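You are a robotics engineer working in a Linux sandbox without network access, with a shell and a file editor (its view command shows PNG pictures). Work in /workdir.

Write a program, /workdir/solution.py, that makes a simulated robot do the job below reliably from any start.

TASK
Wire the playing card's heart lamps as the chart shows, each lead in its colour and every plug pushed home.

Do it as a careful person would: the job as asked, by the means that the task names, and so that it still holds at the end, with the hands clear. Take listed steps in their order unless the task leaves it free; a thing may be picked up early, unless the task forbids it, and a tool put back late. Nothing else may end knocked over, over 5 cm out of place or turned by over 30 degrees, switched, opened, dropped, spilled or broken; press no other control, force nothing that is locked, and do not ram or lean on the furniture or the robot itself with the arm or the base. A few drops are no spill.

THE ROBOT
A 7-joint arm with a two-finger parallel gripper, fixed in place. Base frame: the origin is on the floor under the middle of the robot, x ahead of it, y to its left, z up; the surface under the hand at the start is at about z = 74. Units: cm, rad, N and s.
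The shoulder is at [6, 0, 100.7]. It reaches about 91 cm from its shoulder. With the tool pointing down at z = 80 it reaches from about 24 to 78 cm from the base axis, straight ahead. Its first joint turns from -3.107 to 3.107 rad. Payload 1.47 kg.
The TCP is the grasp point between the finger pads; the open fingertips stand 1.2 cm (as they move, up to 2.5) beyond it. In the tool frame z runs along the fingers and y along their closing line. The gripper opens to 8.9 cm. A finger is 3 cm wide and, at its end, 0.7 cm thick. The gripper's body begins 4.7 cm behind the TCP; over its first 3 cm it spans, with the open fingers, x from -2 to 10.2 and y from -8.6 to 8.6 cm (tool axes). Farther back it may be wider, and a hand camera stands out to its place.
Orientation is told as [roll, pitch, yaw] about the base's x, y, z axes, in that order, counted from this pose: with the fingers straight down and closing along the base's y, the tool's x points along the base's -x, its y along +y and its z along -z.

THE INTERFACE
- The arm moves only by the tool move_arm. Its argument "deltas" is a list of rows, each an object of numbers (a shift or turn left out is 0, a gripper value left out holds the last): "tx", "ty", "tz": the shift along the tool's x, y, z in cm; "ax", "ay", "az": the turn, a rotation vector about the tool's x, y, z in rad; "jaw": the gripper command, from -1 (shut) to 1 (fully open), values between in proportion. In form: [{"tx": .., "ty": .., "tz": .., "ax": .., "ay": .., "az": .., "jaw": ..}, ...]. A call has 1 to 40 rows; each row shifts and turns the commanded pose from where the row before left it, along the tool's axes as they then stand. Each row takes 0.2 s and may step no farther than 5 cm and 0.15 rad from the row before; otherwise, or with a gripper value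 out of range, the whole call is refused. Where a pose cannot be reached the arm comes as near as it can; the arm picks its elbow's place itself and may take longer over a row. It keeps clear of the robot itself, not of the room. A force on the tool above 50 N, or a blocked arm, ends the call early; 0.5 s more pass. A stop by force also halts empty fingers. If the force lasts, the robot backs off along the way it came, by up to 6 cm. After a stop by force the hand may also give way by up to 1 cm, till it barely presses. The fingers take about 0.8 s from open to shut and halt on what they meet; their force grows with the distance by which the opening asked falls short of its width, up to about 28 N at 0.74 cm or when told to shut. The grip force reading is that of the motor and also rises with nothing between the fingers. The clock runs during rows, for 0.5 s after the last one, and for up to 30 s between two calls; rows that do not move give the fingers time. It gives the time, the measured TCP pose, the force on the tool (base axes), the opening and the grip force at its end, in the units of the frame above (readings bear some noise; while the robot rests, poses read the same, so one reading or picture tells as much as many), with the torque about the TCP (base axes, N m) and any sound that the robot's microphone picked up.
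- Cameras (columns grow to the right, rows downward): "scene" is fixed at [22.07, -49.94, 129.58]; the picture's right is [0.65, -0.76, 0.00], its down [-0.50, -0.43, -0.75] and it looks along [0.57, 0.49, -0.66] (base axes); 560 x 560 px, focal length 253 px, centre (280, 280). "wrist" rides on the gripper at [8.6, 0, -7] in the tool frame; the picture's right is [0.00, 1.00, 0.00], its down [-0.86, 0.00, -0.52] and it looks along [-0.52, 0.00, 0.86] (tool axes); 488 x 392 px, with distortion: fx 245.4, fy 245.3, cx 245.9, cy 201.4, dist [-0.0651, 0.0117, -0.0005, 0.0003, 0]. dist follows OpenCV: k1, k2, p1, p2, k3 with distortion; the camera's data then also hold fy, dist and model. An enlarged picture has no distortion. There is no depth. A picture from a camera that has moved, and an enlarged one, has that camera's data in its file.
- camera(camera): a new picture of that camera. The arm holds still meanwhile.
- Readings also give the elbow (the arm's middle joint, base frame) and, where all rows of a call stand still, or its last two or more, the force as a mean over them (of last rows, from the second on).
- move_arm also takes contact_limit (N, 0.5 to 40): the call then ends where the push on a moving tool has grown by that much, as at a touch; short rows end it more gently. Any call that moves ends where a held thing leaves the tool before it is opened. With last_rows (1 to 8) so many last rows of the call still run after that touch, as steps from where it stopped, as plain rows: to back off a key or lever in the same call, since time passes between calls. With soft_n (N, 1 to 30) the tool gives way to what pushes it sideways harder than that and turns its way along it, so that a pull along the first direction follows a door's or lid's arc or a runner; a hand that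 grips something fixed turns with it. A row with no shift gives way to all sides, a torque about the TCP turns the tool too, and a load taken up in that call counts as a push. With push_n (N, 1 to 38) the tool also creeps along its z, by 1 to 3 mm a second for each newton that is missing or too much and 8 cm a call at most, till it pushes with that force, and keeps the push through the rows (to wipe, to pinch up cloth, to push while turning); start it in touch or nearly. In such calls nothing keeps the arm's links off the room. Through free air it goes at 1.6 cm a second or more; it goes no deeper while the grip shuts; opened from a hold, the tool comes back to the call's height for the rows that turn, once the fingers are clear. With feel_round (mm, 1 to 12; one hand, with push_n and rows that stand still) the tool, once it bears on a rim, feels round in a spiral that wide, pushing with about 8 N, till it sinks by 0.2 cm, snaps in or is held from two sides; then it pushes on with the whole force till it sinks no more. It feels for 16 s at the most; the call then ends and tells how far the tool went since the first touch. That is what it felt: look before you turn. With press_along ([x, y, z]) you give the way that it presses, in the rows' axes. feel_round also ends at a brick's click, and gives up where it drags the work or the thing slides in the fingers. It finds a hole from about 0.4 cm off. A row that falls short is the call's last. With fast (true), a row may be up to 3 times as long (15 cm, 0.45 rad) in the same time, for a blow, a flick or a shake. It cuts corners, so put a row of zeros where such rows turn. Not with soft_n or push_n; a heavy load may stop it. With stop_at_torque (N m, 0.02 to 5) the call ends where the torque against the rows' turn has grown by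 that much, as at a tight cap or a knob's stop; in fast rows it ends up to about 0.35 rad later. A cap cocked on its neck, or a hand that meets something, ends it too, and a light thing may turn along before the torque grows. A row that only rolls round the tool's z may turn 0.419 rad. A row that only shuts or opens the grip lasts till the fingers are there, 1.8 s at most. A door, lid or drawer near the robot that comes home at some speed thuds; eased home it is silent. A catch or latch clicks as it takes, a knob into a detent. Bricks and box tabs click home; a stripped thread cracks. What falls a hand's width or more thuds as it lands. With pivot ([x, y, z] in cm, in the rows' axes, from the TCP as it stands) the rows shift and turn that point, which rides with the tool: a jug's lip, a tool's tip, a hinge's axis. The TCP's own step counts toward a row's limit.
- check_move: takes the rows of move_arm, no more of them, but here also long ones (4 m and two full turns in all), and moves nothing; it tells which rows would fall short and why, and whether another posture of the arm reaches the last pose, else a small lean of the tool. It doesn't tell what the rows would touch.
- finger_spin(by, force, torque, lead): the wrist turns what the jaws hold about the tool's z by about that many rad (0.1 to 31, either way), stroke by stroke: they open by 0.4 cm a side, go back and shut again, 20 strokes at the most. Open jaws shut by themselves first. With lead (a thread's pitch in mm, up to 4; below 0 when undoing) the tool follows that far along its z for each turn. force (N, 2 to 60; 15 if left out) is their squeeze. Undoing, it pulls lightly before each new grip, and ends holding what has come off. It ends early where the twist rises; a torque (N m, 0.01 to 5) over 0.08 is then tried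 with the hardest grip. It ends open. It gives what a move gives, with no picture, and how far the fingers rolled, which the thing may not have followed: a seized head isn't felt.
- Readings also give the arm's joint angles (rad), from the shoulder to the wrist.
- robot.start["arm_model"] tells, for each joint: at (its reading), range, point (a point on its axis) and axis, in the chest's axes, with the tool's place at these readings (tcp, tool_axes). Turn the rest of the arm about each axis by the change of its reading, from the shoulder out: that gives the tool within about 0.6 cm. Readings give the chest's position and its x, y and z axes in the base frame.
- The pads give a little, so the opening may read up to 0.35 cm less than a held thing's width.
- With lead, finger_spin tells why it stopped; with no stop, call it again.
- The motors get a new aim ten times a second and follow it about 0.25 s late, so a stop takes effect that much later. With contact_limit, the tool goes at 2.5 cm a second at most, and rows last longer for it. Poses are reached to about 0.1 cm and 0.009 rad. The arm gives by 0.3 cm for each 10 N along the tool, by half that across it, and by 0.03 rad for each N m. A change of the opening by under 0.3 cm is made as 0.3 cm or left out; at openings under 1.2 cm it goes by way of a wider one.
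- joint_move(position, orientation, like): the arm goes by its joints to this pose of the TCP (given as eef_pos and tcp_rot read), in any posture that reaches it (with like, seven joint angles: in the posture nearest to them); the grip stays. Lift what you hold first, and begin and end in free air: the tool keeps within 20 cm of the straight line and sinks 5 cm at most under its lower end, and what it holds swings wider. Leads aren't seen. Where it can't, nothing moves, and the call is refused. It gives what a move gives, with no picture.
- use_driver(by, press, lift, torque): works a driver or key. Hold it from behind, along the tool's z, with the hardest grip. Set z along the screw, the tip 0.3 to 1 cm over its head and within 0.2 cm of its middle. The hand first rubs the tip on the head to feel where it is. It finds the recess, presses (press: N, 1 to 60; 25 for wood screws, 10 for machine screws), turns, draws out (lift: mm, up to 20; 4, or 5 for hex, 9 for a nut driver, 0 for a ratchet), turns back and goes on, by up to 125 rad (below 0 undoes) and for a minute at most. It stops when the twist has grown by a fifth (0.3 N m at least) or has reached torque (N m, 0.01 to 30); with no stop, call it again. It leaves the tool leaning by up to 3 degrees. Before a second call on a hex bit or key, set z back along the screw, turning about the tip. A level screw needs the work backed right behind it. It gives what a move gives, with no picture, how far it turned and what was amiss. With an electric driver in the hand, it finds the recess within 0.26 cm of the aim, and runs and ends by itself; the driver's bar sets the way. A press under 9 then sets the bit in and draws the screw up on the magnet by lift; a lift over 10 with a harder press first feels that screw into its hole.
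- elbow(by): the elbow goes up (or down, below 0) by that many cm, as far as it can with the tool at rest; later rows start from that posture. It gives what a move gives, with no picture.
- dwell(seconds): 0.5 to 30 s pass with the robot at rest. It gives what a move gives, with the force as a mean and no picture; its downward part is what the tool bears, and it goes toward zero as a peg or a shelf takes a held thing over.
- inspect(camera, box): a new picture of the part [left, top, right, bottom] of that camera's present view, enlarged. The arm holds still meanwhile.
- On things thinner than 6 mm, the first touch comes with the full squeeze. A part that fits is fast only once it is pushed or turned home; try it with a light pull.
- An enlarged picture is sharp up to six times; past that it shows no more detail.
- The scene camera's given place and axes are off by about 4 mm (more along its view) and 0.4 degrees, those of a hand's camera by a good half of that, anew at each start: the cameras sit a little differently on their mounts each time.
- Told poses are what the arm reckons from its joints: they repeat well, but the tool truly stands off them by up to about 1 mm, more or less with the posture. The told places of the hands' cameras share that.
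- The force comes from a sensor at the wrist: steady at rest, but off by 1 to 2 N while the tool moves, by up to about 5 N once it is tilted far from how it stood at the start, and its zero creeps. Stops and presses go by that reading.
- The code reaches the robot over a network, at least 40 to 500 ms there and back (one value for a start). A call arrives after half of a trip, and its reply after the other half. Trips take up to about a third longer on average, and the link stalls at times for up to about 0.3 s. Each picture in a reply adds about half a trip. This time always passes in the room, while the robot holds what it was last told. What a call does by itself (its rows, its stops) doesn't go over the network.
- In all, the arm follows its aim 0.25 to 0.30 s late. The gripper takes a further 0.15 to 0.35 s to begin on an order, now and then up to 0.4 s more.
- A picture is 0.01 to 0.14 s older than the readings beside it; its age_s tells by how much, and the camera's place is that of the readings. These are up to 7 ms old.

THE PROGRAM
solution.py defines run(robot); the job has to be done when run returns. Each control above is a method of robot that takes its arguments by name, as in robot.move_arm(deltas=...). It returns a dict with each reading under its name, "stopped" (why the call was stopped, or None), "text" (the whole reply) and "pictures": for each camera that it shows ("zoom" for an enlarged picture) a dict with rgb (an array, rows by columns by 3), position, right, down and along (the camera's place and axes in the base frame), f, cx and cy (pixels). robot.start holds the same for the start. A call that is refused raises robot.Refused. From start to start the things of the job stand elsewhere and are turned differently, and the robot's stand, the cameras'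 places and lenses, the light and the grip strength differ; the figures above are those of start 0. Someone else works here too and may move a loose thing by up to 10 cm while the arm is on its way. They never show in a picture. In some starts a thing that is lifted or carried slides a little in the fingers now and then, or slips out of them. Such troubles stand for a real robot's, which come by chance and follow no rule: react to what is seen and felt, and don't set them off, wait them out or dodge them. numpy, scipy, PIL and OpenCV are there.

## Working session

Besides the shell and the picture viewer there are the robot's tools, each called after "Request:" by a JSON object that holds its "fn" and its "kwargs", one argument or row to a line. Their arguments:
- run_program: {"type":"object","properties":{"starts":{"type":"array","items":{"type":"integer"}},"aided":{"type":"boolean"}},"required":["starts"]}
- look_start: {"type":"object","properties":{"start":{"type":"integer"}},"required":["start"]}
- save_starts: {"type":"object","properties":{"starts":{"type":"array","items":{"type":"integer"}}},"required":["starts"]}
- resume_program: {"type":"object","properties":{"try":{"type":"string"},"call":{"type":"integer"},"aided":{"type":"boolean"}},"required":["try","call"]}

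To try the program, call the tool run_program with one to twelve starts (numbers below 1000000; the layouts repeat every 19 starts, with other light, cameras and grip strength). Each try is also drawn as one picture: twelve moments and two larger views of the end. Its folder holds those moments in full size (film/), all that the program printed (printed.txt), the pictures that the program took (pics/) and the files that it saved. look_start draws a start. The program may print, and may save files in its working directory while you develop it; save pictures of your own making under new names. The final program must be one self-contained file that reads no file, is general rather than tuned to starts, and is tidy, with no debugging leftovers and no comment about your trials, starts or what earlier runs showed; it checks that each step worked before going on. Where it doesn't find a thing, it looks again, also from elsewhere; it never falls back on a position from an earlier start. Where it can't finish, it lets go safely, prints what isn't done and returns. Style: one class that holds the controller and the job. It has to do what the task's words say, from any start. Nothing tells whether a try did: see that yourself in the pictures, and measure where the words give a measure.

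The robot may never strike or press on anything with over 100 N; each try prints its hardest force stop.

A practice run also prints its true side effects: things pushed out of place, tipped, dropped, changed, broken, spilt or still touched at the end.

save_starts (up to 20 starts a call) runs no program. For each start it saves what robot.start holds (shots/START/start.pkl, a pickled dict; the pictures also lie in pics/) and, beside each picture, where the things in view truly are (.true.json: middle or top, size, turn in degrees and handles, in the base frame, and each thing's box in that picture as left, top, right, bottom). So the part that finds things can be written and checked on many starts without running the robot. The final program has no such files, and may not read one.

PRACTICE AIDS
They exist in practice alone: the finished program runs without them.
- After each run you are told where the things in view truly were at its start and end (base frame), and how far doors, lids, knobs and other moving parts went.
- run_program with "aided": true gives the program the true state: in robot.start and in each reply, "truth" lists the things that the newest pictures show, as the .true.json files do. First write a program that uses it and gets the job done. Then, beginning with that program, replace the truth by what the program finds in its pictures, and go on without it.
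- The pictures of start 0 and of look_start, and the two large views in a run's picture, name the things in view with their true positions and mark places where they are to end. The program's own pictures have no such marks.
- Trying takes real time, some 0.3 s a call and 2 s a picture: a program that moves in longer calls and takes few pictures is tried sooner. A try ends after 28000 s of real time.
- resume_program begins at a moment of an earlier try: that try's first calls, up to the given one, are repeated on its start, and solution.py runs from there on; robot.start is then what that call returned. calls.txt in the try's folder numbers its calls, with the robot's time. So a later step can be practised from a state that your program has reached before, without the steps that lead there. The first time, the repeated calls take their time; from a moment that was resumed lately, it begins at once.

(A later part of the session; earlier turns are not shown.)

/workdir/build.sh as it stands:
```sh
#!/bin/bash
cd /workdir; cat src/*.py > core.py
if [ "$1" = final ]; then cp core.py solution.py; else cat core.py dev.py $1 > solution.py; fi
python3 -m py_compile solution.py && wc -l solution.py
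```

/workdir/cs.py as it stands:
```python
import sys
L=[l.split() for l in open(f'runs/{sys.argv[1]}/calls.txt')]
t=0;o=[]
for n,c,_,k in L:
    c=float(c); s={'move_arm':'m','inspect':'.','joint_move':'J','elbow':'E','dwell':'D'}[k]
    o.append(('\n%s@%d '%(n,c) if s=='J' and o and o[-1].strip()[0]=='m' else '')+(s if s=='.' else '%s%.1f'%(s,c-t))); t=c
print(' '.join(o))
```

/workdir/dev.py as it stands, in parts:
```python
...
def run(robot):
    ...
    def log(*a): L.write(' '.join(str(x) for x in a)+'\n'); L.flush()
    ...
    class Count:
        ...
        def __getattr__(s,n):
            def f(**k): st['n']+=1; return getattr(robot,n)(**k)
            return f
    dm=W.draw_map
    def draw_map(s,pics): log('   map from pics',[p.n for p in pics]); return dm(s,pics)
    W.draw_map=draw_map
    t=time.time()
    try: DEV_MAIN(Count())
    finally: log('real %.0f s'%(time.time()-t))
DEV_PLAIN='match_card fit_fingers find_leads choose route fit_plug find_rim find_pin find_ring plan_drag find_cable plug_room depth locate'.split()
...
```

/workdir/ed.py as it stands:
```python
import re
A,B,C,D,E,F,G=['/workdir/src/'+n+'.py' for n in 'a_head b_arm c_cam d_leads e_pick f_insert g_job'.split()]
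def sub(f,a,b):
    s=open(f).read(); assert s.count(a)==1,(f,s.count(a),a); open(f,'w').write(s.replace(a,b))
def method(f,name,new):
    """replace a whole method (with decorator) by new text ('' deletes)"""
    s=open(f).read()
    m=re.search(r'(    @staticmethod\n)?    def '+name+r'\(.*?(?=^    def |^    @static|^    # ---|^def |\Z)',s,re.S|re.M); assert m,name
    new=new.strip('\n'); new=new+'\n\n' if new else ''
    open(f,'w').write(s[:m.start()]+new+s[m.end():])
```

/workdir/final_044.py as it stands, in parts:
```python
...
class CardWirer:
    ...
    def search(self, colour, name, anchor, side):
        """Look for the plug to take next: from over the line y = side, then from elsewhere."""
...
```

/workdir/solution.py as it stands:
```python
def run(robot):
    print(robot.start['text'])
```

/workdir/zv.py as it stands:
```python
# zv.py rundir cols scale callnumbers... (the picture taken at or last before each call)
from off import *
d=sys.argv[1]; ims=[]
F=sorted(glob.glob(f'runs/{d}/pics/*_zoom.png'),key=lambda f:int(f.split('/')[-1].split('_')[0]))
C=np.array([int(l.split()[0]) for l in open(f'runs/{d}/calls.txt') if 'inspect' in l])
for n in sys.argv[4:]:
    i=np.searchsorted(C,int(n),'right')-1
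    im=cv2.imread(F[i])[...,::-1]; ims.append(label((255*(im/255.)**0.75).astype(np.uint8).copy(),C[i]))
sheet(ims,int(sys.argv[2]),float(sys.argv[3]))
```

```bash
cd /workdir && cp final_044.py solution.py && python3 cs.py 044_start81 | tail -42 | cut -c1-230
```

```text
589@1098 J2.1 . m3.8 . m1.2 m3.0 m1.5 m1.4 m5.5 m1.1 m2.6 m1.6 m1.0 m5.1 m1.3 
604@1129 J1.8 . . J1.8 . . m3.7 
611@1138 J2.1 . m3.8 . m1.1 m2.9 m1.3 m1.4 m7.1 m1.1 m2.6 m1.6 m1.0 m5.1 m1.5 
626@1171 J2.3 . . J1.8 . . m3.7 
633@1183 J5.4 . J1.7 . m3.7 . m1.0 m3.4 m1.5 . m3.4 . m13.2 m2.9 . m1.6 m1.5 m1.2 m1.3 . m1.2 m2.8 m2.3 m1.4 m0.9 m1.7 m4.5 m1.4 
661@1242 J4.7 . J2.4 . . J1.9 . . m4.1 
670@1254 J3.1 . m3.8 . m1.0 m3.0 m1.3 m1.4 m3.8 m1.0 m1.1 m2.5 m1.4 m1.0 m5.0 m1.4 
686@1285 J2.7 . . J1.9 . . m3.5 
693@1295 J2.9 . m3.8 . m1.0 m2.9 m1.7 m1.4 m2.1 m1.0 m1.1 m2.6 m1.5 m1.0 m5.1 m1.3 
709@1324 J2.6 . . J1.9 . . m3.3 
716@1333 J2.7 . m3.8 . m1.1 m2.9 m1.5 m4.5 m1.0 m3.9 m2.5 m1.3 m1.1 m5.0 m1.3 
731@1366 J2.4 . . J1.9 . . m3.8 
738@1375 J2.8 . m4.1 . m1.2 m1.9 m1.3 m1.5 m10.5 m7.9 m1.6 m2.6 m1.3 m1.1 m5.1 m1.3 
754@1419 J2.3 . . J1.9 . . m3.6 
761@1428 J2.8 . m4.0 . m1.0 m3.0 m1.3 m9.5 m8.1 m1.1 m2.8 m1.3 m1.0 m5.1 m1.3 
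776@1471 J2.7 . . J1.9 . . m4.3 
783@1480 J1.8 . m3.8 . m1.1 m2.6 m1.5 m1.5 m1.8 m0.9 m1.3 m2.1 m1.3 m1.0 m5.1 m1.5 
799@1508 J1.7 . . J1.9 . . m3.5 
806@1516 J1.7 . m4.0 . m1.0 m2.5 m1.5 m1.3 m1.5 m5.0 m1.3 
817@1536 J2.0 . J2.4 . . J2.0 . . m3.5 
826@1549 J3.4 . m4.0 . m1.0 m2.7 m1.4 m1.3 m1.5 m5.0 m1.6 
837@1570 J3.0 . J2.5 . . J1.9 . . m4.1 
846@1583 J3.3 . m3.8 . m1.1 m2.4 m1.3 m1.5 m4.3 m0.9 m4.3 m2.1 m1.5 m1.1 m4.9 m1.3 
862@1617 J2.9 . . J1.8 . . m3.9 
869@1627 J3.5 . m4.0 . m1.1 m2.5 m1.3 m1.3 m1.6 m4.9 m1.5 
880@1649 J3.2 . J2.4 . . J1.9 . . m3.6 
889@1662 J3.5 . m3.9 . m1.0 m2.6 m1.5 m1.5 m1.5 m5.1 m1.5 
900@1684 J3.2 . J2.5 . . J1.8 . . m3.7 
909@1696 J3.0 . m3.8 . m1.0 m2.7 m1.3 m1.5 m5.0 m0.9 m5.1 m2.4 m1.3 m1.1 m5.2 m2.3 m1.6 
926@1735 J2.9 . . J1.9 . . m3.8 
933@1744 J3.1 . J1.5 . m3.6 . m1.0 m3.1 m1.3 m1.3 . m3.3 . m7.8 m4.0 m1.5 m3.7 m2.1 m1.4 m3.3 m2.3 m2.8 m1.5 
956@1794 J3.4 . J2.4 . . J1.9 . . m3.8 
965@1809 J5.0 . J2.0 . m4.4 . m1.1 m2.5 m1.4 m4.9 m1.3 
976@1831 J4.6 . J2.4 . . J1.9 . . m3.8 
985@1845 J4.5 . J1.3 . m3.7 . m1.1 m2.7 m1.4 m1.3 . m3.3 . m2.7 m3.7 m1.9 m1.4 m4.9 m1.6 
1004@1882 J4.9 . J2.4 . . J2.0 . . m3.7 
1013@1895 J4.3 . J1.3 . m3.6 . m1.0 m3.4 m1.5 . m3.4 . m10.4 m3.0 . m1.6 m1.5 m1.2 m1.3 . m1.2 m2.7 m2.3 m1.3 m1.0 m1.7 m4.6 m1.5 
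1041@1951 J4.8 . J2.3 . J1.5 . J1.7 . J1.7 . J1.5 . J1.4 . J2.2 . m2.2 
1058@1973 J5.4 m4.5 m5.8 m2.3 m0.9 m2.1 m1.7 m1.2 m3.8 m1.6 
1068@2002 J5.2 . J1.1 . J2.9 . J1.7 . J1.3 . J1.2 . J1.3 . J1.3 . J1.2 . J2.1 . m2.4 
1089@2025 J5.1 m4.5 m1.3 m2.4 m0.9 m1.7 m1.6 m2.3 m4.1 m1.5 
1099@2051 J5.0 . J2.7 . J1.3 . J1.8 . J1.7 . J2.1 . J1.2 . J3.7 . J1.9 . J1.3 . J1.2 . J1.4 . J1.1 . J2.3 . . J2.0 . .
```

```bash
cd /workdir && python3 zv.py 044_start81 4 0.62 1102 1104 1106 1108 1110 1112 1114 1116 1118 1120 1122 1124 1126 1127 1129 1130
```

```text
(no output)
```

View /workdir/tmp/m.png

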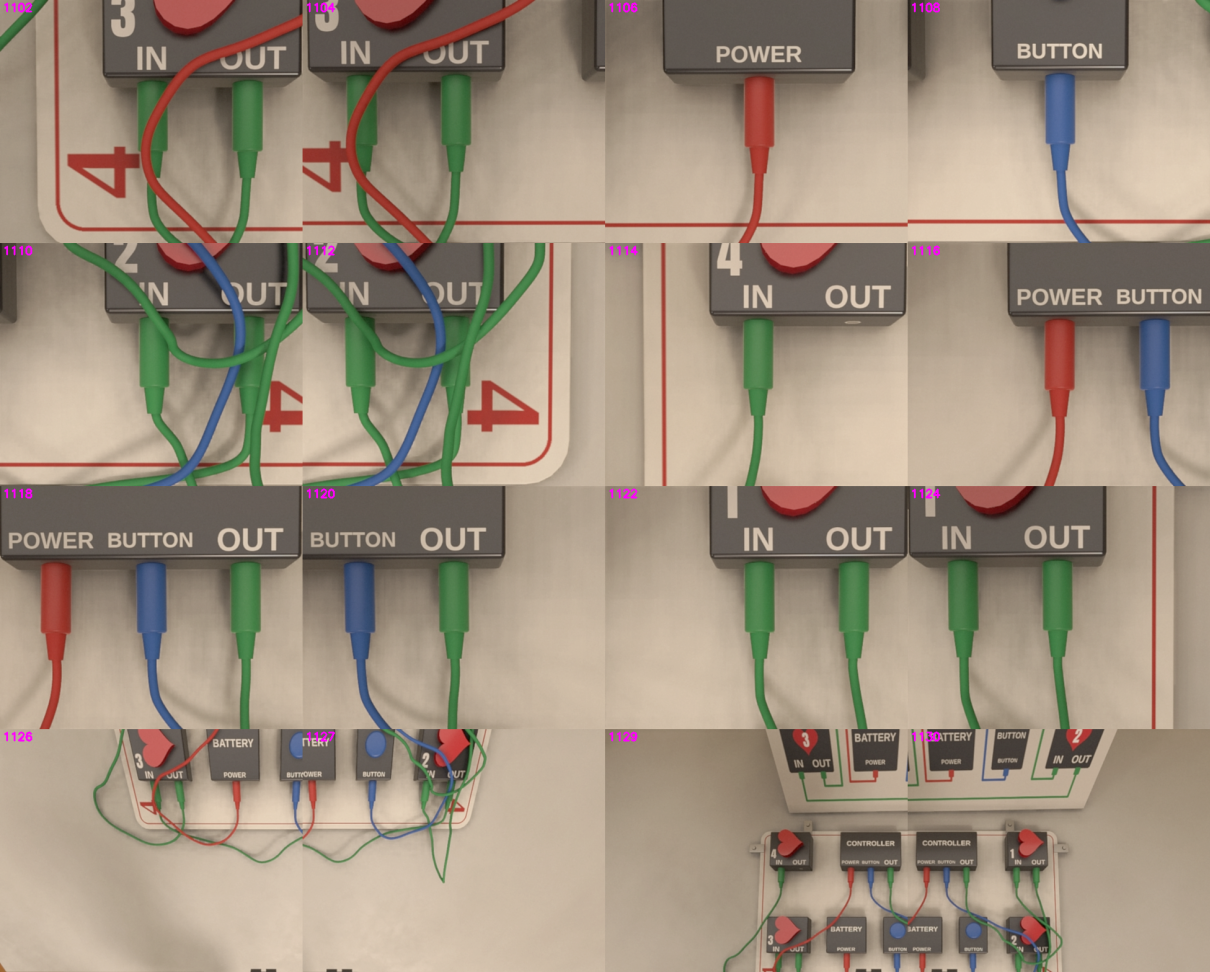

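```bash
cd /workdir && python3 - <<'EOF'
from ed import *
sub('/workdir/dev.py',"def f(**k): st['n']+=1; return getattr(robot,n)(**k)",
"""def f(**k):
                st['n']+=1; r=getattr(robot,n)(**k)
                line=[l for l in r['text'].split('\\n') if 'stops so far' in l]
                if line and line!=st.get('stops'):
                    st['stops']=line; log('FORCESTOP',st['n'],n,str(k)[:600],'|',r['text'].replace('\\n',' ; ')); print('FORCESTOP',st['n'],n,line)
                return r""")
EOF
./build.sh
```

```text
1523 solution.py
```

Request:
{"fn": "run_program", "kwargs": {
  "starts": [96,115,134,81,100,119,93,94,95,97]
}}

```text
start 96: the program ran to its end; ended at 1538 s after 748 calls; force stops 0; side effects: none; picture: runs/047_start96/film.png
truly, at the start (base frame, cm): red lead middle [46.4, 28.2, 74.2]; red plug middle [58.3, 30.0, 74.6], turned -92.0 degrees; red plug middle [58.2, 25.6, 74.6], turned -92.0 degrees; blue lead middle [70.3, -28.2, 74.2]; blue plug middle [82.0, -23.9, 74.6], turned -91.0 degrees; blue plug middle [81.9, -28.2, 74.6], turned -91.0 degrees; green lead middle [52.6, -38.5, 74.2]; green plug middle [63.9, -33.6, 74.6], turned -77.0 degrees; green plug middle [64.9, -37.9, 74.6], turned -77.0 degrees; green lead middle [61.6, -56.1, 74.2]; green plug middle [70.9, -48.8, 74.6], turned -53.0 degrees; green plug middle [73.5, -52.3, 74.6], turned -53.0 degrees; green lead middle [54.2, 24.7, 74.3]; green plug middle [65.4, 24.6, 74.6], turned -84.0 degrees; green plug middle [65.9, 20.2, 74.6], turned -84.0 degrees; green lead middle [69.1, 25.0, 74.3]
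truly, at the end (base frame, cm): red lead middle [54.6, 6.6, 76.1]; red plug middle [70.5, 1.6, 76.0], turned -90.0 degrees; red plug middle [55.0, 2.2, 76.0], turned -90.0 degrees; blue lead middle [58.9, -11.3, 76.7]; blue plug middle [55.2, -6.7, 76.0], turned -90.0 degrees; blue plug middle [70.7, -2.0, 76.0], turned -90.0 degrees; green lead middle [54.9, -21.9, 75.6]; green plug middle [55.2, -14.7, 76.0], turned -90.0 degrees; green plug middle [70.7, -18.3, 76.0], turned -90.0 degrees; green lead middle [59.9, -10.7, 77.3]; green plug middle [70.7, -14.7, 76.0], turned -90.0 degrees; green plug middle [70.7, -5.6, 76.0], turned -90.0 degrees; green lead middle [48.4, -0.3, 74.8]; green plug middle [55.2, -18.3, 76.0], turned -90.0 degrees; green plug middle [55.2, 14.3, 76.0], turned -90.0 degrees; green lead middle [54.3, 10.2, 76.1]
green lead: 2 OUT to 3 IN
green lead: 3 OUT to 4 IN
green lead: 2 IN to 1 OUT
red lead: battery to controller POWER
blue lead: button to controller BUTTON
1 IN: the fingers did not close on a cable; trying again
green lead: 1 IN to controller OUT

start 115: the program ran to its end; ended at 1348 s after 750 calls; force stops 0; side effects: none; picture: runs/047_start115/film.png
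truly, at the start (base frame, cm): red lead middle [46.4, 28.2, 74.2]; red plug middle [58.3, 30.0, 74.6], turned -92.0 degrees; red plug middle [58.2, 25.6, 74.6], turned -92.0 degrees; blue lead middle [70.3, -28.2, 74.2]; green lead middle [52.6, -38.5, 74.2]; green plug middle [63.9, -33.6, 74.6], turned -77.0 degrees; green plug middle [64.9, -37.9, 74.6], turned -77.0 degrees; green lead middle [61.6, -56.1, 74.2]; green plug middle [70.9, -48.8, 74.6], turned -53.0 degrees; green plug middle [73.5, -52.3, 74.6], turned -53.0 degrees; green lead middle [54.2, 24.7, 74.3]; green plug middle [65.4, 24.6, 74.6], turned -84.0 degrees; green plug middle [65.9, 20.2, 74.6], turned -84.0 degrees; green lead middle [69.1, 25.0, 74.3]; green plug middle [79.2, 31.2, 74.6], turned -60.0 degrees; green plug middle [81.4, 27.4, 74.6], turned -60.0 degrees
truly, at the end (base frame, cm): red lead middle [54.9, 6.8, 76.3]; red plug middle [70.5, 1.6, 76.0], turned -90.0 degrees; red plug middle [55.0, 2.2, 76.0], turned -90.0 degrees; blue lead middle [54.1, -2.2, 76.2]; blue plug middle [70.7, -2.0, 76.0], turned 90.0 degrees; blue plug middle [55.2, -6.7, 76.0], turned 90.0 degrees; green lead middle [54.8, -21.8, 75.6]; green plug middle [55.2, -14.7, 76.0], turned -90.0 degrees; green plug middle [70.7, -18.3, 76.0], turned -90.0 degrees; green lead middle [59.7, -10.6, 77.1]; green plug middle [70.7, -14.7, 76.0], turned -90.0 degrees; green plug middle [70.7, -5.6, 76.0], turned -90.0 degrees; green lead middle [49.2, -0.3, 74.9]; green plug middle [55.2, -18.3, 76.0], turned -90.0 degrees; green plug middle [55.2, 14.3, 76.0], turned -90.0 degrees; green lead middle [54.2, 9.8, 76.2]
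green lead: 2 OUT to 3 IN
green lead: 3 OUT to 4 IN
green lead: 2 IN to 1 OUT
red lead: battery to controller POWER
blue lead: button to controller BUTTON
1 IN: the fingers did not close on a cable; trying again
green lead: 1 IN to controller OUT

start 134: the program ran to its end; ended at 1436 s after 703 calls; force stops 0; side effects: none; picture: runs/047_start134/film.png
truly, at the start (base frame, cm): red lead middle [46.4, 28.2, 74.2]; red plug middle [58.3, 30.0, 74.6], turned -92.0 degrees; red plug middle [58.2, 25.6, 74.6], turned -92.0 degrees; blue lead middle [70.3, -28.2, 74.2]; blue plug middle [81.9, -28.2, 74.6], turned -91.0 degrees; green lead middle [52.6, -38.5, 74.2]; green plug middle [63.9, -33.6, 74.6], turned -77.0 degrees; green plug middle [64.9, -37.9, 74.6], turned -77.0 degrees; green lead middle [61.6, -56.1, 74.2]; green plug middle [70.9, -48.8, 74.6], turned -53.0 degrees; green plug middle [73.5, -52.3, 74.6], turned -53.0 degrees; green lead middle [54.2, 24.7, 74.3]; green plug middle [65.4, 24.6, 74.6], turned -84.0 degrees; green plug middle [65.9, 20.2, 74.6], turned -84.0 degrees; green lead middle [69.1, 25.0, 74.3]; green plug middle [79.2, 31.2, 74.6], turned -60.0 degrees
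truly, at the end (base frame, cm): red lead middle [54.7, 6.8, 76.2]; red plug middle [70.5, 1.6, 76.0], turned -90.0 degrees; red plug middle [55.0, 2.2, 76.0], turned -90.0 degrees; blue lead middle [54.4, -6.9, 76.2]; blue plug middle [70.7, -2.0, 76.0], turned 90.0 degrees; blue plug middle [55.2, -6.7, 76.0], turned 90.0 degrees; green lead middle [54.8, -21.8, 75.6]; green plug middle [55.2, -14.7, 76.0], turned -90.0 degrees; green plug middle [70.7, -18.3, 76.0], turned -90.0 degrees; green lead middle [59.7, -10.6, 77.2]; green plug middle [70.7, -14.7, 76.0], turned -90.0 degrees; green plug middle [70.7, -5.6, 76.0], turned -90.0 degrees; green lead middle [48.6, -0.4, 74.8]; green plug middle [55.2, -18.3, 76.0], turned -90.0 degrees; green plug middle [55.2, 14.3, 76.0], turned -90.0 degrees; green lead middle [54.1, 10.4, 76.2]
green lead: 2 OUT to 3 IN
green lead: 3 OUT to 4 IN
green lead: 2 IN to 1 OUT
red lead: battery to controller POWER
blue lead: button to controller BUTTON
1 IN: the fingers did not close on a cable; trying again
green lead: 1 IN to controller OUT

start 81: the program ran to its end; ended at 1310 s after 708 calls; force stops 0; side effects: none; picture: runs/047_start81/film.png
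truly, at the start (base frame, cm): red lead middle [60.0, 26.0, 74.2]; red plug middle [71.3, 30.2, 74.6], turned -80.0 degrees; red plug middle [72.0, 25.8, 74.6], turned -80.0 degrees; blue lead middle [52.6, -39.6, 74.2]; blue plug middle [61.6, -31.3, 74.6], turned -57.0 degrees; blue plug middle [64.0, -35.0, 74.6], turned -57.0 degrees; green lead middle [65.8, -40.9, 74.3]; green plug middle [77.3, -34.8, 74.6], turned -70.0 degrees; green plug middle [77.1, -39.6, 74.6], turned -66.0 degrees; green lead middle [59.1, -47.3, 74.3]; green plug middle [70.9, -46.1, 74.6], turned -100.0 degrees; green plug middle [71.3, -51.0, 74.6], turned -97.0 degrees; green lead middle [56.6, 16.4, 74.2]; green plug middle [67.5, 20.1, 74.6], turned -67.0 degrees; green plug middle [69.2, 16.1, 74.6], turned -67.0 degrees; green lead middle [52.9, 35.6, 74.2]
truly, at the end (base frame, cm): red lead middle [55.5, 2.6, 76.6]; red plug middle [70.5, -3.4, 76.0], turned -90.0 degrees; red plug middle [55.0, -2.8, 76.0], turned -90.0 degrees; blue lead middle [55.0, -13.4, 76.5]; blue plug middle [55.2, -11.7, 76.0], turned -90.0 degrees; blue plug middle [70.7, -7.0, 76.0], turned -90.0 degrees; green lead middle [54.1, -26.2, 75.6]; green plug middle [55.2, -19.7, 76.0], turned -90.0 degrees; green plug middle [70.7, -23.3, 76.0], turned -90.0 degrees; green lead middle [59.7, -15.4, 77.2]; green plug middle [70.7, -19.7, 76.0], turned -90.0 degrees; green plug middle [70.7, -10.6, 76.0], turned -90.0 degrees; green lead middle [48.2, -6.8, 75.1]; green plug middle [55.2, -23.3, 76.0], turned -90.0 degrees; green plug middle [55.2, 9.3, 76.0], turned 90.0 degrees; green lead middle [55.0, 13.1, 75.7]
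green lead: 2 OUT to 3 IN
green lead: 3 OUT to 4 IN
green lead: 2 IN to 1 OUT
red lead: battery to controller POWER
blue lead: button to controller BUTTON
green lead: 1 IN to controller OUT

start 100: the program ran to its end; ended at 1333 s after 798 calls; force stops 0; side effects: none; picture: runs/047_start100/film.png
truly, at the start (base frame, cm): red lead middle [60.0, 26.0, 74.2]; red plug middle [71.3, 30.2, 74.6], turned -80.0 degrees; red plug middle [72.0, 25.8, 74.6], turned -80.0 degrees; blue lead middle [52.6, -39.6, 74.2]; blue plug middle [61.6, -31.3, 74.6], turned -57.0 degrees; blue plug middle [64.0, -35.0, 74.6], turned -57.0 degrees; green lead middle [65.8, -40.9, 74.3]; green plug middle [77.3, -34.8, 74.6], turned -70.0 degrees; green plug middle [77.1, -39.6, 74.6], turned -66.0 degrees; green lead middle [59.1, -47.3, 74.3]; green plug middle [70.9, -46.1, 74.6], turned -100.0 degrees; green plug middle [71.3, -51.0, 74.6], turned -97.0 degrees; green lead middle [56.6, 16.4, 74.2]; green plug middle [67.5, 20.1, 74.6], turned -67.0 degrees; green plug middle [69.2, 16.1, 74.6], turned -67.0 degrees; green lead middle [52.9, 35.6, 74.2]
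truly, at the end (base frame, cm): red lead middle [55.7, 2.9, 76.6]; red plug middle [70.5, -3.4, 76.0], turned -90.0 degrees; red plug middle [55.0, -2.8, 76.1], turned -90.0 degrees; blue lead middle [54.8, -5.5, 77.7]; blue plug middle [55.2, -11.7, 76.0], turned -90.0 degrees; blue plug middle [70.7, -7.0, 76.0], turned 91.0 degrees; green lead middle [53.9, -25.9, 75.6]; green plug middle [55.2, -19.7, 76.0], turned -90.0 degrees; green plug middle [70.7, -23.3, 76.0], turned -90.0 degrees; green lead middle [59.6, -15.3, 76.4]; green plug middle [70.7, -19.7, 76.0], turned -90.0 degrees; green plug middle [70.7, -10.6, 76.0], turned -90.0 degrees; green lead middle [48.3, -6.8, 75.2]; green plug middle [55.2, -23.3, 76.0], turned -90.0 degrees; green plug middle [55.2, 9.3, 76.0], turned 90.0 degrees; green lead middle [54.8, 13.3, 75.2]
green lead: 2 OUT to 3 IN
green lead: 3 OUT to 4 IN
green lead: 2 IN to 1 OUT
red lead: battery to controller POWER
blue lead: button to controller BUTTON
green lead: 1 IN to controller OUT

start 119: the program ran to its end; ended at 1325 s after 688 calls; force stops 0; side effects: none; picture: runs/047_start119/film.png
truly, at the start (base frame, cm): red lead middle [60.0, 26.0, 74.2]; red plug middle [71.3, 30.2, 74.6], turned -80.0 degrees; blue lead middle [52.6, -39.6, 74.2]; blue plug middle [61.6, -31.3, 74.6], turned -57.0 degrees; blue plug middle [64.0, -35.0, 74.6], turned -57.0 degrees; green lead middle [65.8, -40.9, 74.3]; green plug middle [77.3, -34.8, 74.6], turned -70.0 degrees; green plug middle [77.1, -39.6, 74.6], turned -66.0 degrees; green lead middle [59.1, -47.3, 74.3]; green plug middle [70.9, -46.1, 74.6], turned -100.0 degrees; green plug middle [71.3, -51.0, 74.6], turned -97.0 degrees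; green lead middle [56.6, 16.4, 74.2]; green plug middle [69.2, 16.1, 74.6], turned -67.0 degrees; green lead middle [52.9, 35.6, 74.2]; green plug middle [65.0, 37.5, 74.6], turned -91.0 degrees; green plug middle [64.9, 33.1, 74.6], turned -91.0 degrees
truly, at the end (base frame, cm): red lead middle [55.7, 2.7, 76.6]; red plug middle [70.5, -3.4, 76.0], turned -90.0 degrees; red plug middle [55.0, -2.8, 76.0], turned -90.0 degrees; blue lead middle [54.9, -13.8, 76.5]; blue plug middle [55.2, -11.7, 76.0], turned -90.0 degrees; blue plug middle [70.7, -7.0, 76.0], turned -90.0 degrees; green lead middle [54.4, -26.5, 75.6]; green plug middle [55.2, -19.7, 76.0], turned -90.0 degrees; green plug middle [70.7, -23.3, 76.0], turned -90.0 degrees; green lead middle [59.5, -14.2, 77.7]; green plug middle [70.7, -19.7, 76.0], turned -87.0 degrees; green plug middle [70.7, -10.6, 76.0], turned 90.0 degrees; green lead middle [48.2, -6.7, 75.2]; green plug middle [55.2, -23.3, 76.0], turned -91.0 degrees; green plug middle [55.2, 9.3, 76.0], turned 90.0 degrees; green lead middle [54.9, 13.0, 75.7]
green lead: 2 OUT to 3 IN
green lead: 3 OUT to 4 IN
green lead: 2 IN to 1 OUT
red lead: battery to controller POWER
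blue lead: button to controller BUTTON
green lead: 1 IN to controller OUT

start 93: the program ran to its end; ended at 1203 s after 696 calls; force stops 0; side effects: none; picture: runs/047_start93/film.png
truly, at the start (base frame, cm): red lead middle [59.9, 26.4, 74.2]; red plug middle [70.5, 30.1, 74.6], turned -91.0 degrees; red plug middle [72.6, 26.1, 74.6], turned -86.0 degrees; blue lead middle [51.2, -29.4, 74.2]; blue plug middle [63.8, -30.1, 74.6], turned -122.0 degrees; blue plug middle [61.5, -33.8, 74.6], turned -122.0 degrees; green lead middle [67.1, -32.0, 74.5]; green plug middle [79.6, -32.5, 74.6], turned -128.0 degrees; green plug middle [76.9, -35.9, 74.6], turned -129.0 degrees; green lead middle [51.0, -49.1, 74.2]; green plug middle [63.3, -50.1, 74.6], turned -105.0 degrees; green plug middle [62.2, -54.4, 74.6], turned -105.0 degrees; green lead middle [59.4, 21.4, 74.3]; green plug middle [71.6, 18.7, 74.6], turned -107.0 degrees; green plug middle [70.1, 16.3, 74.6], turned -108.0 degrees; green lead middle [71.3, 38.2, 74.2]
truly, at the end (base frame, cm): red lead middle [55.6, 2.7, 76.6]; red plug middle [70.5, -3.4, 76.0], turned -90.0 degrees; red plug middle [55.0, -2.8, 76.0], turned -90.0 degrees; blue lead middle [56.3, -14.9, 76.7]; blue plug middle [55.2, -11.7, 76.0], turned -90.0 degrees; blue plug middle [70.7, -7.0, 76.0], turned -90.0 degrees; green lead middle [61.5, -16.7, 78.8]; green plug middle [70.7, -10.6, 76.0], turned -90.0 degrees; green plug middle [70.7, -19.7, 76.0], turned -90.0 degrees; green lead middle [56.0, -17.7, 78.5]; green plug middle [55.2, -19.7, 76.0], turned -90.0 degrees; green plug middle [70.7, -23.3, 76.0], turned -90.0 degrees; green lead middle [47.7, -6.9, 75.1]; green plug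 middle [55.2, -23.3, 76.0], turned -90.0 degrees; green plug middle [55.2, 9.3, 76.0], turned 90.0 degrees; green lead middle [54.8, 12.8, 75.7]
green lead: 2 OUT to 3 IN
green lead: 3 OUT to 4 IN
green lead: 2 IN to 1 OUT
red lead: battery to controller POWER
blue lead: button to controller BUTTON
green lead: 1 IN to controller OUT

start 94: the program ran to its end; ended at 1362 s after 696 calls; force stops 0; side effects: none; picture: runs/047_start94/film.png
truly, at the start (base frame, cm): red lead middle [51.7, 35.0, 74.5]; red plug middle [62.1, 41.3, 74.6], turned -68.0 degrees; red plug middle [63.4, 37.4, 74.6], turned -68.0 degrees; blue lead middle [48.6, -24.2, 74.2]; blue plug middle [60.1, -19.8, 74.6], turned -79.0 degrees; blue plug middle [60.9, -24.1, 74.6], turned -79.0 degrees; green lead middle [67.4, -36.8, 74.2]; green plug middle [77.9, -31.1, 74.6], turned -64.0 degrees; green plug middle [79.8, -35.0, 74.6], turned -64.0 degrees; green lead middle [54.7, -50.9, 74.2]; green plug middle [64.2, -43.1, 74.6], turned -61.0 degrees; green plug middle [66.4, -46.9, 74.6], turned -61.0 degrees; green lead middle [53.8, 32.9, 74.3]; green plug middle [66.2, 32.1, 74.6], turned -105.0 degrees; green plug middle [64.9, 28.0, 74.6], turned -103.0 degrees; green lead middle [72.3, 37.9, 74.2]
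truly, at the end (base frame, cm): red lead middle [54.6, 11.6, 76.3]; red plug middle [70.5, 6.6, 76.0], turned -90.0 degrees; red plug middle [55.0, 7.2, 76.0], turned -90.0 degrees; blue lead middle [58.5, 5.3, 77.6]; blue plug middle [70.7, 3.0, 76.0], turned -90.0 degrees; blue plug middle [55.2, -1.7, 76.0], turned -90.0 degrees; green lead middle [54.3, -16.1, 75.6]; green plug middle [55.2, -9.7, 76.0], turned -90.0 degrees; green plug middle [70.7, -13.3, 76.0], turned -90.0 degrees; green lead middle [59.6, -5.1, 77.0]; green plug middle [70.7, -9.7, 76.0], turned -90.0 degrees; green plug middle [70.7, -0.6, 76.0], turned -90.0 degrees; green lead middle [47.4, 3.2, 74.6]; green plug middle [55.2, 19.3, 76.0], turned -90.0 degrees; green plug middle [55.2, -13.3, 76.0], turned -90.0 degrees; green lead middle [56.6, 22.4, 76.3]
green lead: 2 OUT to 3 IN
green lead: 3 OUT to 4 IN
green lead: 2 IN to 1 OUT
red lead: battery to controller POWER
blue lead: button to controller BUTTON
green lead: 1 IN to controller OUT

start 95: the program ran to its end; ended at 1309 s after 706 calls; force stops 0; side effects: none; picture: runs/047_start95/film.png
truly, at the start (base frame, cm): red lead middle [64.6, 31.9, 74.2]; red plug middle [76.5, 29.9, 74.6], turned -110.0 degrees; red plug middle [75.0, 25.7, 74.6], turned -110.0 degrees; blue lead middle [69.3, -31.5, 74.5]; blue plug middle [80.9, -35.1, 74.6], turned -119.0 degrees; blue plug middle [78.8, -38.9, 74.6], turned -119.0 degrees; green lead middle [50.8, -34.2, 74.3]; green plug middle [63.2, -33.7, 74.6], turned -102.0 degrees; green plug middle [62.4, -38.2, 74.6], turned -98.0 degrees; green lead middle [63.2, -39.9, 74.2]; green plug middle [74.1, -45.5, 74.6], turned -127.0 degrees; green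 plug middle [71.5, -49.0, 74.6], turned -127.0 degrees; green lead middle [52.3, 17.3, 74.2]; green plug middle [64.1, 19.5, 74.6], turned -82.0 degrees; green plug middle [64.7, 15.2, 74.6], turned -82.0 degrees; green lead middle [66.6, 42.3, 74.2]
truly, at the end (base frame, cm): red lead middle [55.5, 2.5, 76.5]; red plug middle [70.5, -3.4, 76.0], turned -90.0 degrees; red plug middle [55.0, -2.8, 76.0], turned -90.0 degrees; blue lead middle [54.7, -13.3, 76.0]; blue plug middle [55.2, -11.7, 76.0], turned -90.0 degrees; blue plug middle [70.7, -7.0, 76.0], turned -90.0 degrees; green lead middle [54.4, -26.4, 75.6]; green plug middle [55.2, -19.7, 76.0], turned -90.0 degrees; green plug middle [70.7, -23.3, 76.0], turned -90.0 degrees; green lead middle [59.5, -15.2, 77.4]; green plug middle [70.7, -19.7, 76.0], turned -90.0 degrees; green plug middle [70.7, -10.6, 76.0], turned -90.0 degrees; green lead middle [48.7, -6.4, 74.8]; green plug middle [55.2, -23.3, 76.0], turned -90.0 degrees; green plug middle [55.2, 9.3, 76.0], turned -90.0 degrees; green lead middle [54.7, 12.7, 75.6]
green lead: 2 OUT to 3 IN
green lead: 3 OUT to 4 IN
green lead: 2 IN to 1 OUT
red lead: battery to controller POWER
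blue lead: button to controller BUTTON
green lead: 1 IN to controller OUT

start 97: the program ran to its end; ended at 1267 s after 640 calls; force stops 0; side effects: none; picture: runs/047_start97/film.png
truly, at the start (base frame, cm): red lead middle [56.4, 42.5, 74.2]; red plug middle [66.8, 36.3, 74.6], turned -110.0 degrees; blue lead middle [54.4, -24.2, 74.2]; blue plug middle [66.1, -20.5, 74.6], turned -83.0 degrees; blue plug middle [66.7, -24.9, 74.6], turned -83.0 degrees; green lead middle [70.2, -42.5, 74.2]; green plug middle [78.6, -33.5, 74.6], turned -53.0 degrees; green plug middle [81.2, -37.0, 74.6], turned -53.0 degrees; green lead middle [60.0, -31.7, 74.2]; green plug middle [72.1, -29.2, 74.6], turned -88.0 degrees; green plug middle [72.2, -33.5, 74.6], turned -88.0 degrees; green lead middle [51.1, 31.1, 74.2]; green plug middle [63.4, 31.1, 74.6], turned -100.0 degrees; green plug middle [62.6, 26.8, 74.6], turned -100.0 degrees; green lead middle [71.6, 30.1, 74.2]; green plug middle [80.8, 38.0, 74.6], turned -59.0 degrees
truly, at the end (base frame, cm): red lead middle [55.4, 12.4, 76.5]; red plug middle [70.5, 6.6, 76.0], turned -90.0 degrees; red plug middle [55.0, 7.2, 76.0], turned -90.0 degrees; blue lead middle [56.0, -4.2, 76.5]; blue plug middle [55.2, -1.7, 76.0], turned -90.0 degrees; blue plug middle [70.7, 3.0, 76.0], turned -90.0 degrees; green lead middle [59.6, -5.3, 77.6]; green plug middle [70.7, -9.7, 76.0], turned -90.0 degrees; green plug middle [70.7, -0.6, 76.0], turned -90.0 degrees; green lead middle [54.5, -16.1, 75.6]; green plug middle [55.2, -9.7, 76.0], turned -90.0 degrees; green plug middle [70.7, -13.3, 76.0], turned -90.0 degrees; green lead middle [47.3, 3.0, 74.7]; green plug middle [55.2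, 19.3, 76.0], turned -90.0 degrees; green plug middle [55.2, -13.3, 76.0], turned -90.0 degrees; green lead middle [54.3, 22.4, 75.6]
green lead: 2 OUT to 3 IN
green lead: 3 OUT to 4 IN
green lead: 2 IN to 1 OUT
red lead: battery to controller POWER
blue lead: button to controller BUTTON
green lead: 1 IN to controller OUT
```

```bash
cd /workdir && cp final_044.py solution.py && cat > t53.py <<'EOF'
import glob,re,numpy as np,collections
R=collections.defaultdict(list)
for f in glob.glob('runs/0[34][0-9]_start*/log.txt'):
    if int(f[5:8])<36: continue
    stack=[]
    for l in open(f):
        m=re.match(r'\d+ ( *)(>?)(\w+)',l)
        if not m: continue
        d=len(m.group(1))//2
        if m.group(2): stack=stack[:d]+[m.group(3)]; continue
        F=re.search(r' F (\[[^\]]*\])',l)
        if F: R[(stack[d-1] if d and len(stack)>=d else '',m.group(3))].append((np.linalg.norm(eval(F.group(1))),f[5:-8],l.strip()[:170]))
for k,v in sorted(R.items(),key=lambda kv:-max(kv[1])[0])[:14]:
    v.sort(reverse=True); print(k,len(v),[round(x[0]) for x in v[:6]]); print('     ',v[0][1],v[0][2])
EOF
python3 t53.py; cat lg.sh; grep -n "did not close" runs/047_start{96,115,134}/log.txt | cut -c1-120
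```

```text
('push_home', 'press') 1126 [28, 24, 23, 23, 23, 23]
      036_start53 1170       press 25 (0.000,0.000,0.000,0.000,-0.000,-0.000) -> None @ [54.26, -11.65, 78.01] F [-27.2, -1.2, 4.3] o 1.15 j [0.05, 2.94]   #559
('reseat', 'press') 5 [27, 24, 23, 3, 3]
      043_start77 1754     press 22 -> None @ [54.26, 2.21, 78.03] F [-25.1, -1.0, 9.0] o 1.12 j [0.59, -2.83]   #955
('insert', 'move') 1110 [25, 12, 12, 12, 12, 11]
      036_start53 1175     move [52.33, -11.65, 78.01] step=0.150 -> True @ [53.91, -11.64, 78.1] F [20.8, -5.2, -13.3] o 1.15 j [0.05, 2.92]   #560
('reseat', 'move') 16 [13, 13, 11, 10, 5, 4]
      043_start77 1755     move [54.47, 2.21, 78.03] -> True @ [54.21, 2.22, 78.0] F [-11.6, -0.5, 5.8] o 1.16 j [0.6, -2.83]   #956
('shove', 'move') 150 [7, 4, 4, 3, 3, 3]
      036_start52 200     move [44.3, 13.03, 77.3] step=0.500 limit=5 -> False @ [47.74, 12.99, 77.5] F [-0.8, -2.3, 7.0] o 0.0 j [-0.03, 2.21] stopped in row 2: the force on the tool chan
('push_home', 'move') 1112 [7, 7, 7, 7, 6, 6]
      042_start60 1126       move [68.88, -19.61, 78.0] step=0.100 limit=6 -> True @ [68.72, -19.64, 77.96] F [-6.2, -0.5, 2.3] o 1.16 j [0.03, 2.86]   #563
('let_go', 'move') 1489 [6, 6, 6, 5, 5, 5]
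      042_start58 195       move [47.46, 22.48, 76.11] <rot 1.32 -0.01> step=0.130 limit=2.500 -> False @ [47.59, 22.53, 77.54] F [-0.4, -0.9, 5.9] o 0.0 j [0.03, 2.35] stopped in row 4: t
('let_go', 'touch') 389 [6, 6, 4, 4, 4, 3]
      042_start66 840       touch [-0.0, -0.0, -1.0] 1.200 0.000 -> True @ [31.6, -4.47, 76.51] F [0.7, -0.4, 5.7] o 0.29 j [-0.23, -0.41] stopped in row 9: the force on the tool changed b
('find_socket', 'move') 2791 [4, 4, 4, 3, 3, 3]
      047_start100 1222       move [69.51, -19.65, 78.12] <rot -0.00 -0.01> step=0.130 limit=2.500 -> False @ [68.34, -19.65, 77.97] F [0.8, 0.6, -4.1] o 1.12 j [-0.09, 2.79] stopped in row
('drag', 'move') 1783 [4, 4, 4, 3, 3, 3]
      036_start43 953     move [32.59, 2.84, 78.12] step=1.500 limit=5 -> False @ [32.7, 2.35, 78.21] F [2.3, -3.4, -0.1] o 0.3 j [0.13, 1.63] stopped in row 5: the force on the tool chang
('reseat', 'grip') 20 [4, 3, 3, 3, 3, 2]
      042_start66 1367     grip 0 -> None @ [54.19, -2.74, 77.92] F [-3.0, 0.8, 2.4] o 1.08 j [-0.55, 2.83]   #694
('let_go', 'grip') 389 [4, 3, 3, 3, 2, 2]
      043_start76 1048       grip 2.200 -> None @ [51.47, -37.79, 77.56] F [0.6, 0.6, 3.6] o 2.24 j [-0.07, 2.79]   #602
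('recover', 'grip') 15 [4, 2, 2, 2, 1, 1]
      042_start61 639     grip 2.200 -> None @ [50.81, -13.12, 78.12] F [-1.5, -0.6, 3.2] o 2.16 j [-0.01, 0.84]   #292
('search', 'swing') 1918 [3, 3, 3, 3, 3, 3]
      047_start93 880     swing [51.19, -33.45, 108.29] <rot 3.14 -0.63> -> None @ [51.25, -33.42, 108.3] F [0.2, 3.1, 1.6] o 0.0 j [-0.08, -1.08]   #492
#!/bin/bash
# lg.sh run start from to [all]
f=/workdir/runs/$1_start$2/log.txt
if [ -z "$5" ]; then flt='plug_room|find_leads|search|map from|choose| swing | grip [02]\.'; else flt='plug_room|find_leads|search|choose'; fi
awk -v a=$3 -v b=$4 '{if($1+0>0)t=$1+0} t>=a && t<=b' $f | grep -Ev "$flt" | sed -E 's/colour=//g; s/ socket=None//g; s/ score=[0-9.]+//g; s/ cost=[0-9.]+//g; s/stopped in row ([0-9]+).*  /STOP\1 /; s/step=[0-9.]+ //; s/-0\.0([],])/0\1/g; s/, /,/g; s/ +/ /g; s/([0-9]\.[0-9]{2})[0-9]/\1/g' | cut -c1-${W:-170}
runs/047_start96/log.txt:946:1278   !drag the fingers did not close on a cable
runs/047_start115/log.txt:937:1126   !drag the fingers did not close on a cable
runs/047_start134/log.txt:873:1178   !drag the fingers did not close on a cable
```

```bash
cd /workdir && W=200 ./lg.sh 047 96 1250 1325 all | head -40; echo; W=190 ./lg.sh 047 96 195 240 all | head -40
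```

```text
1250 grip 0 -> None @ [70.06,-2.04,87.75] F [0.4,-0.1,-0.2] o 0.0 j [0.7,-2.91] #601
1254 swing [64.09,-2.05,88.68] <rot 3.14 -0.50> -> None @ [64.08,-2.0,88.73] F [0.7,0.1,-0.2] o 0.0 j [0.02,-0.08] #602
1254 connect -> -5.81
1254 >connect green 1 IN None -31.92
1254 grip 0 -> None @ [63.98,-2.04,88.74] F [0.7,0.1,-0.2] o 0.0 j [0.02,-0.08] #603
1258 swing [45.43,-31.93,112.0] <rot 3.14 -0.00> -> None @ [45.44,-31.94,112.08] F [0.3,0.0,-0.3] o 0.0 j [-0.11,-0.69] #604
1260 swing [51.19,-31.93,108.29] <rot 3.14 -0.63> -> None @ [51.17,-31.94,108.31] F [0.3,-0.3,-0.2] o 0.0 j [-0.13,-1.04] #607
 map from pics [184,185,186,187]
1260 >drag {green pos=[70.7,-49.05,74.39] yaw=0.62 mate=[73.4,-52.55,74.39] margin=40.62} 1 IN
1260 plan_drag {green pos=[70.7,-49.05,74.39] yaw=0.62 mate=[73.4,-52.55,74.39] margin=40.62} 1 IN False -> ({point=[56.3,-55.43,73.99] yaw=-2.69 lean=0.60 length=13.50 over=[0.0,0.0,0.0] trail=[0.0,0
1265 grip 1.90 -> None @ [51.17,-31.93,108.33] F [0.6,-0.2,-0.2] o 1.88 j [-0.13,-1.05] #610
1268 swing [56.12,-55.52,85.93] <rot -2.69 -0.60> -> None @ [56.12,-55.49,85.97] F [0.3,0.0,-0.5] o 1.88 j [0.06,-1.57] #611
1268 find_cable <pic 188> {point=[56.36,-55.57,73.99] yaw=-2.54 lean=0.60 length=13.50 over=[0.0,0.0,0.0] trail=[0.0,0.0,0.0]} green -> None
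1271 move [56.2,-55.68,78.43] <rot -2.54 -0.60> limit=5 -> True @ [56.04,-55.4,84.1] F [0.4,0.0,-0.3] o 1.88 j [0.22,-1.57] #613
1271 find_cable <pic 189> {point=[56.36,-55.57,73.99] yaw=-2.54 lean=0.60 length=13.50 over=[0.0,0.0,0.0] trail=[0.0,0.0,0.0]} green -> None
1273 move [56.2,-55.68,78.03] <rot -2.54 -0.60> limit=5 -> True @ [55.95,-55.19,83.62] F [0.4,0.1,-0.3] o 1.88 j [0.41,-1.56] #615
1277 move [56.1,-55.48,78.67] <rot -2.64 -0.60> limit=2.50 -> True @ [55.91,-55.24,82.06] F [0.3,-0.2,-0.6] o 1.88 j [0.4,-1.58] #616
1277 touch [0,0,-1.0] 1.60 1.10 -> False @ [55.91,-55.24,82.06] F [0.3,-0.2,-0.6] o 1.88 j [0.4,-1.58] #616
1278 grip 0 -> None @ [55.92,-55.23,82.04] F [0.2,-0.3,-0.6] o 0.0 j [0.4,-1.58] #617
1278 !drag the fingers did not close on a cable
1278 >recover 1 IN None
1280 grip 2.20 -> None @ [55.92,-55.23,82.04] F [0.3,-0.3,-0.6] o 2.2 j [0.4,-1.58] #618
1282 move [56.02,-55.39,85.51] limit=5 -> True @ [55.83,-55.12,86.7] F [0.2,-0.2,-0.5] o 2.2 j [0.42,-1.53] #619
1284 move [55.95,-55.28,86.82] limit=5 -> True @ [55.82,-54.97,87.52] F [0.2,0.1,-0.6] o 2.2 j [0.41,-1.52] #620
1285 grip 0 -> None @ [55.81,-54.97,87.5] F [0.4,0.2,-0.5] o 0.0 j [0.41,-1.52] #621
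1288 swing [45.43,-36.0,112.0] <rot 3.14 -0.00> -> None @ [45.41,-35.99,112.02] F [-0.1,-0.1,0.1] o 0.0 j [0.01,-0.74] #622
1291 swing [51.19,-36.0,108.29] <rot 3.14 -0.63> -> None @ [51.16,-36.0,108.29] F [0.4,0.1,-0.8] o 0.0 j [0.02,-1.11] #625
 map from pics [190,191,192,193]
1291 >drag {green pos=[70.9,-48.94,74.39] yaw=0.62 mate=[73.5,-52.44,74.39] margin=41.19} 1 IN
1291 plan_drag {green pos=[70.9,-48.94,74.39] yaw=0.62 mate=[73.5,-52.44,74.39] margin=41.19} 1 IN False -> ({point=[58.29,-54.49,73.99] yaw=-2.76 lean=0.60 length=11.50 over=[0.0,0.0,0.0] trail=[0.0,
1296 grip 1.90 -> None @ [51.18,-35.99,108.33] F [0.2,0.1,-0.5] o 1.88 j [0.02,-1.11] #628
1298 swing [58.11,-54.56,85.93] <rot -2.77 -0.60> -> None @ [58.08,-54.49,85.86] F [0.0,0.1,-1.1] o 1.88 j [0.08,-1.53] #629
1298 find_cable <pic 194> {point=[58.35,-54.63,73.99] yaw=-2.81 lean=0.60 length=11.50 over=[0.0,0.0,0.0] trail=[0.0,0.0,0.0]} green -> None
1302 move [58.16,-54.69,78.43] <rot -2.82 -0.60> limit=5 -> True @ [58.14,-54.64,78.47] F [0.5,-0.5,-0.5] o 1.88 j [0.03,-1.59] #631
1302 find_cable <pic 195> {point=[58.35,-54.63,73.99] yaw=-2.81 lean=0.60 length=11.50 over=[0.0,0.0,0.0] trail=[0.0,0.0,0.0]} green -> None
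1304 move [58.16,-54.69,78.03] <rot -2.82 -0.60> limit=5 -> True @ [58.14,-54.69,78.08] F [0.6,-0.5,-0.3] o 1.88 j [0.04,-1.6] #633
1308 move [58.15,-54.69,76.45] <rot -2.82 -0.61> limit=2.50 -> False @ [58.12,-54.74,77.0] F [0.2,0.0,0.4] o 1.88 j [0.04,-1.61] STOP12 #634
1308 touch [0,0,-1.0] 1.60 1.10 -> True @ [58.12,-54.74,77.0] F [0.2,0.0,0.4] o 1.88 j [0.04,-1.61] STOP12 #634
1309 grip 0 -> None @ [58.11,-54.74,77.0] F [0.2,-0.1,0.0] o 0.25 j [0.04,-1.61] #635
1311 move [58.12,-54.74,78.6] limit=5 -> True @ [58.18,-54.7,78.53] F [0.2,-0.3,-0.7] o 0.25 j [0.04,-1.59] #636

196 swing [51.19,3.87,108.29] <rot 3.14 -0.63> -> None @ [51.19,3.88,108.31] F [-0.1,-0.3,-0.2] o 0.0 j [0.03,0.16] #90
 map from pics [27,28,29,30]
196 route {green pos=[50.6,21.23,74.39] yaw=1.25 mate=[54.93,-18.94,74.39] margin=41.42} 3 IN -> (2.32,True)
196 >shove {green pos=[50.6,21.23,74.39] yaw=1.25 mate=[54.93,-18.94,74.39] margin=41.42} 2.32
201 grip 2.20 -> None @ [51.21,3.86,108.29] F [-0.2,-0.2,-0.2] o 2.2 j [0.03,0.16] #93
204 swing [42.82,23.18,87.35] <rot 1.26 -0.00> 2.32 -> None @ [42.86,23.17,87.33] F [0.2,-0.2,0.1] o 2.2 j [0.09,2.45] #94
206 swing [50.43,20.71,84.35] <rot 1.26 -0.00> 2.32 -> None @ [50.45,20.64,84.35] F [-0.2,0.1,0.2] o 2.2 j [0.03,2.33] #96
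206 fit_plug (<pic 31>,<pic 32>) {green pos=[50.6,21.23,74.39] yaw=1.25 mate=[54.93,-18.94,74.39] margin=41.42} -> ([50.55,20.81,74.58,1.24,-0.08],0.73)
206 locate {green pos=[50.55,20.82,74.57] yaw=1.24 mate=[54.93,-18.94,74.39] margin=41.42 rise=0.00} 2.32 -> True
210 move [50.37,20.3,78.23] <rot 1.24 -0.00> limit=5 -> True @ [50.33,20.33,78.24] F [-0.3,0.0,0.4] o 2.2 j [0.02,2.34] #98
212 move [50.35,20.3,77.93] <rot 1.24 -0.00> limit=5 -> True @ [50.32,20.32,77.97] F [-0.1,-0.3,0.4] o 2.2 j [0.02,2.34] #100
214 move [50.34,20.31,76.15] <rot 1.24 -0.00> limit=2.50 -> False @ [50.35,20.37,77.15] F [-0.3,-0.1,0.7] o 2.2 j [0.02,2.34] STOP8 #101
216 move [50.34,20.31,76.15] <rot 1.24 -0.00> limit=2.50 -> False @ [50.34,20.36,77.15] F [-0.5,-0.1,0.6] o 2.2 j [0.02,2.34] STOP3 #102
216 touch [0,0,-1.0] 1.80 1.40 -> True @ [50.34,20.36,77.15] F [-0.5,-0.1,0.6] o 2.2 j [0.02,2.34] STOP3 #102
217 grip 0 -> None @ [50.35,20.37,77.15] F [-0.6,-0.1,0.5] o 1.04 j [0.02,2.34] #103
220 move [49.63,23.79,77.35] limit=5 -> False @ [49.77,23.26,77.34] F [0.0,-3.6,0.1] o 1.04 j [0.02,2.42] STOP8 #104
220 >let_go
222 move [49.77,23.26,76.14] <rot 1.24 -0.01> limit=2.50 -> False @ [49.86,23.24,77.19] F [-0.1,-2.8,0.5] o 1.04 j [0.03,2.4] STOP4 #105
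222 touch [0,0,-1.0] 1.20 0.00 -> True @ [49.86,23.24,77.19] F [-0.1,-2.8,0.5] o 1.04 j [0.03,2.4] STOP4 #105
223 grip 2.20 -> None @ [49.76,23.39,77.15] F [-0.5,-0.4,0.1] o 2.24 j [0.03,2.4] #106
228 move [49.86,23.24,87.57] limit=5 -> True @ [49.66,23.43,87.5] F [-0.5,0.0,0.3] o 2.24 j [0.03,2.39] #107
230 grip 0 -> None @ [49.68,23.42,87.51] F [-0.4,0.0,0.3] o 0.0 j [0.03,2.39] #108
233 swing [45.43,7.84,112.0] <rot 3.14 -0.00> -> None @ [45.48,7.82,112.03] F [-0.2,-0.2,0.4] o 0.0 j [-0.02,0.2] #109
236 swing [51.19,7.84,108.29] <rot 3.14 -0.63> -> None @ [51.21,7.83,108.26] F [0.1,-0.2,-0.1] o 0.0 j [0.03,0.33] #112
 map from pics [34,35,36,37]
236 route {green pos=[49.6,23.04,74.39] yaw=1.57 mate=[54.93,-19.09,74.39] margin=40.29} 3 IN -> (2.04,True)
236 >pick {green pos=[49.6,23.04,74.39] yaw=1.57 mate=[54.93,-19.09,74.39] margin=40.29} 2.04
```

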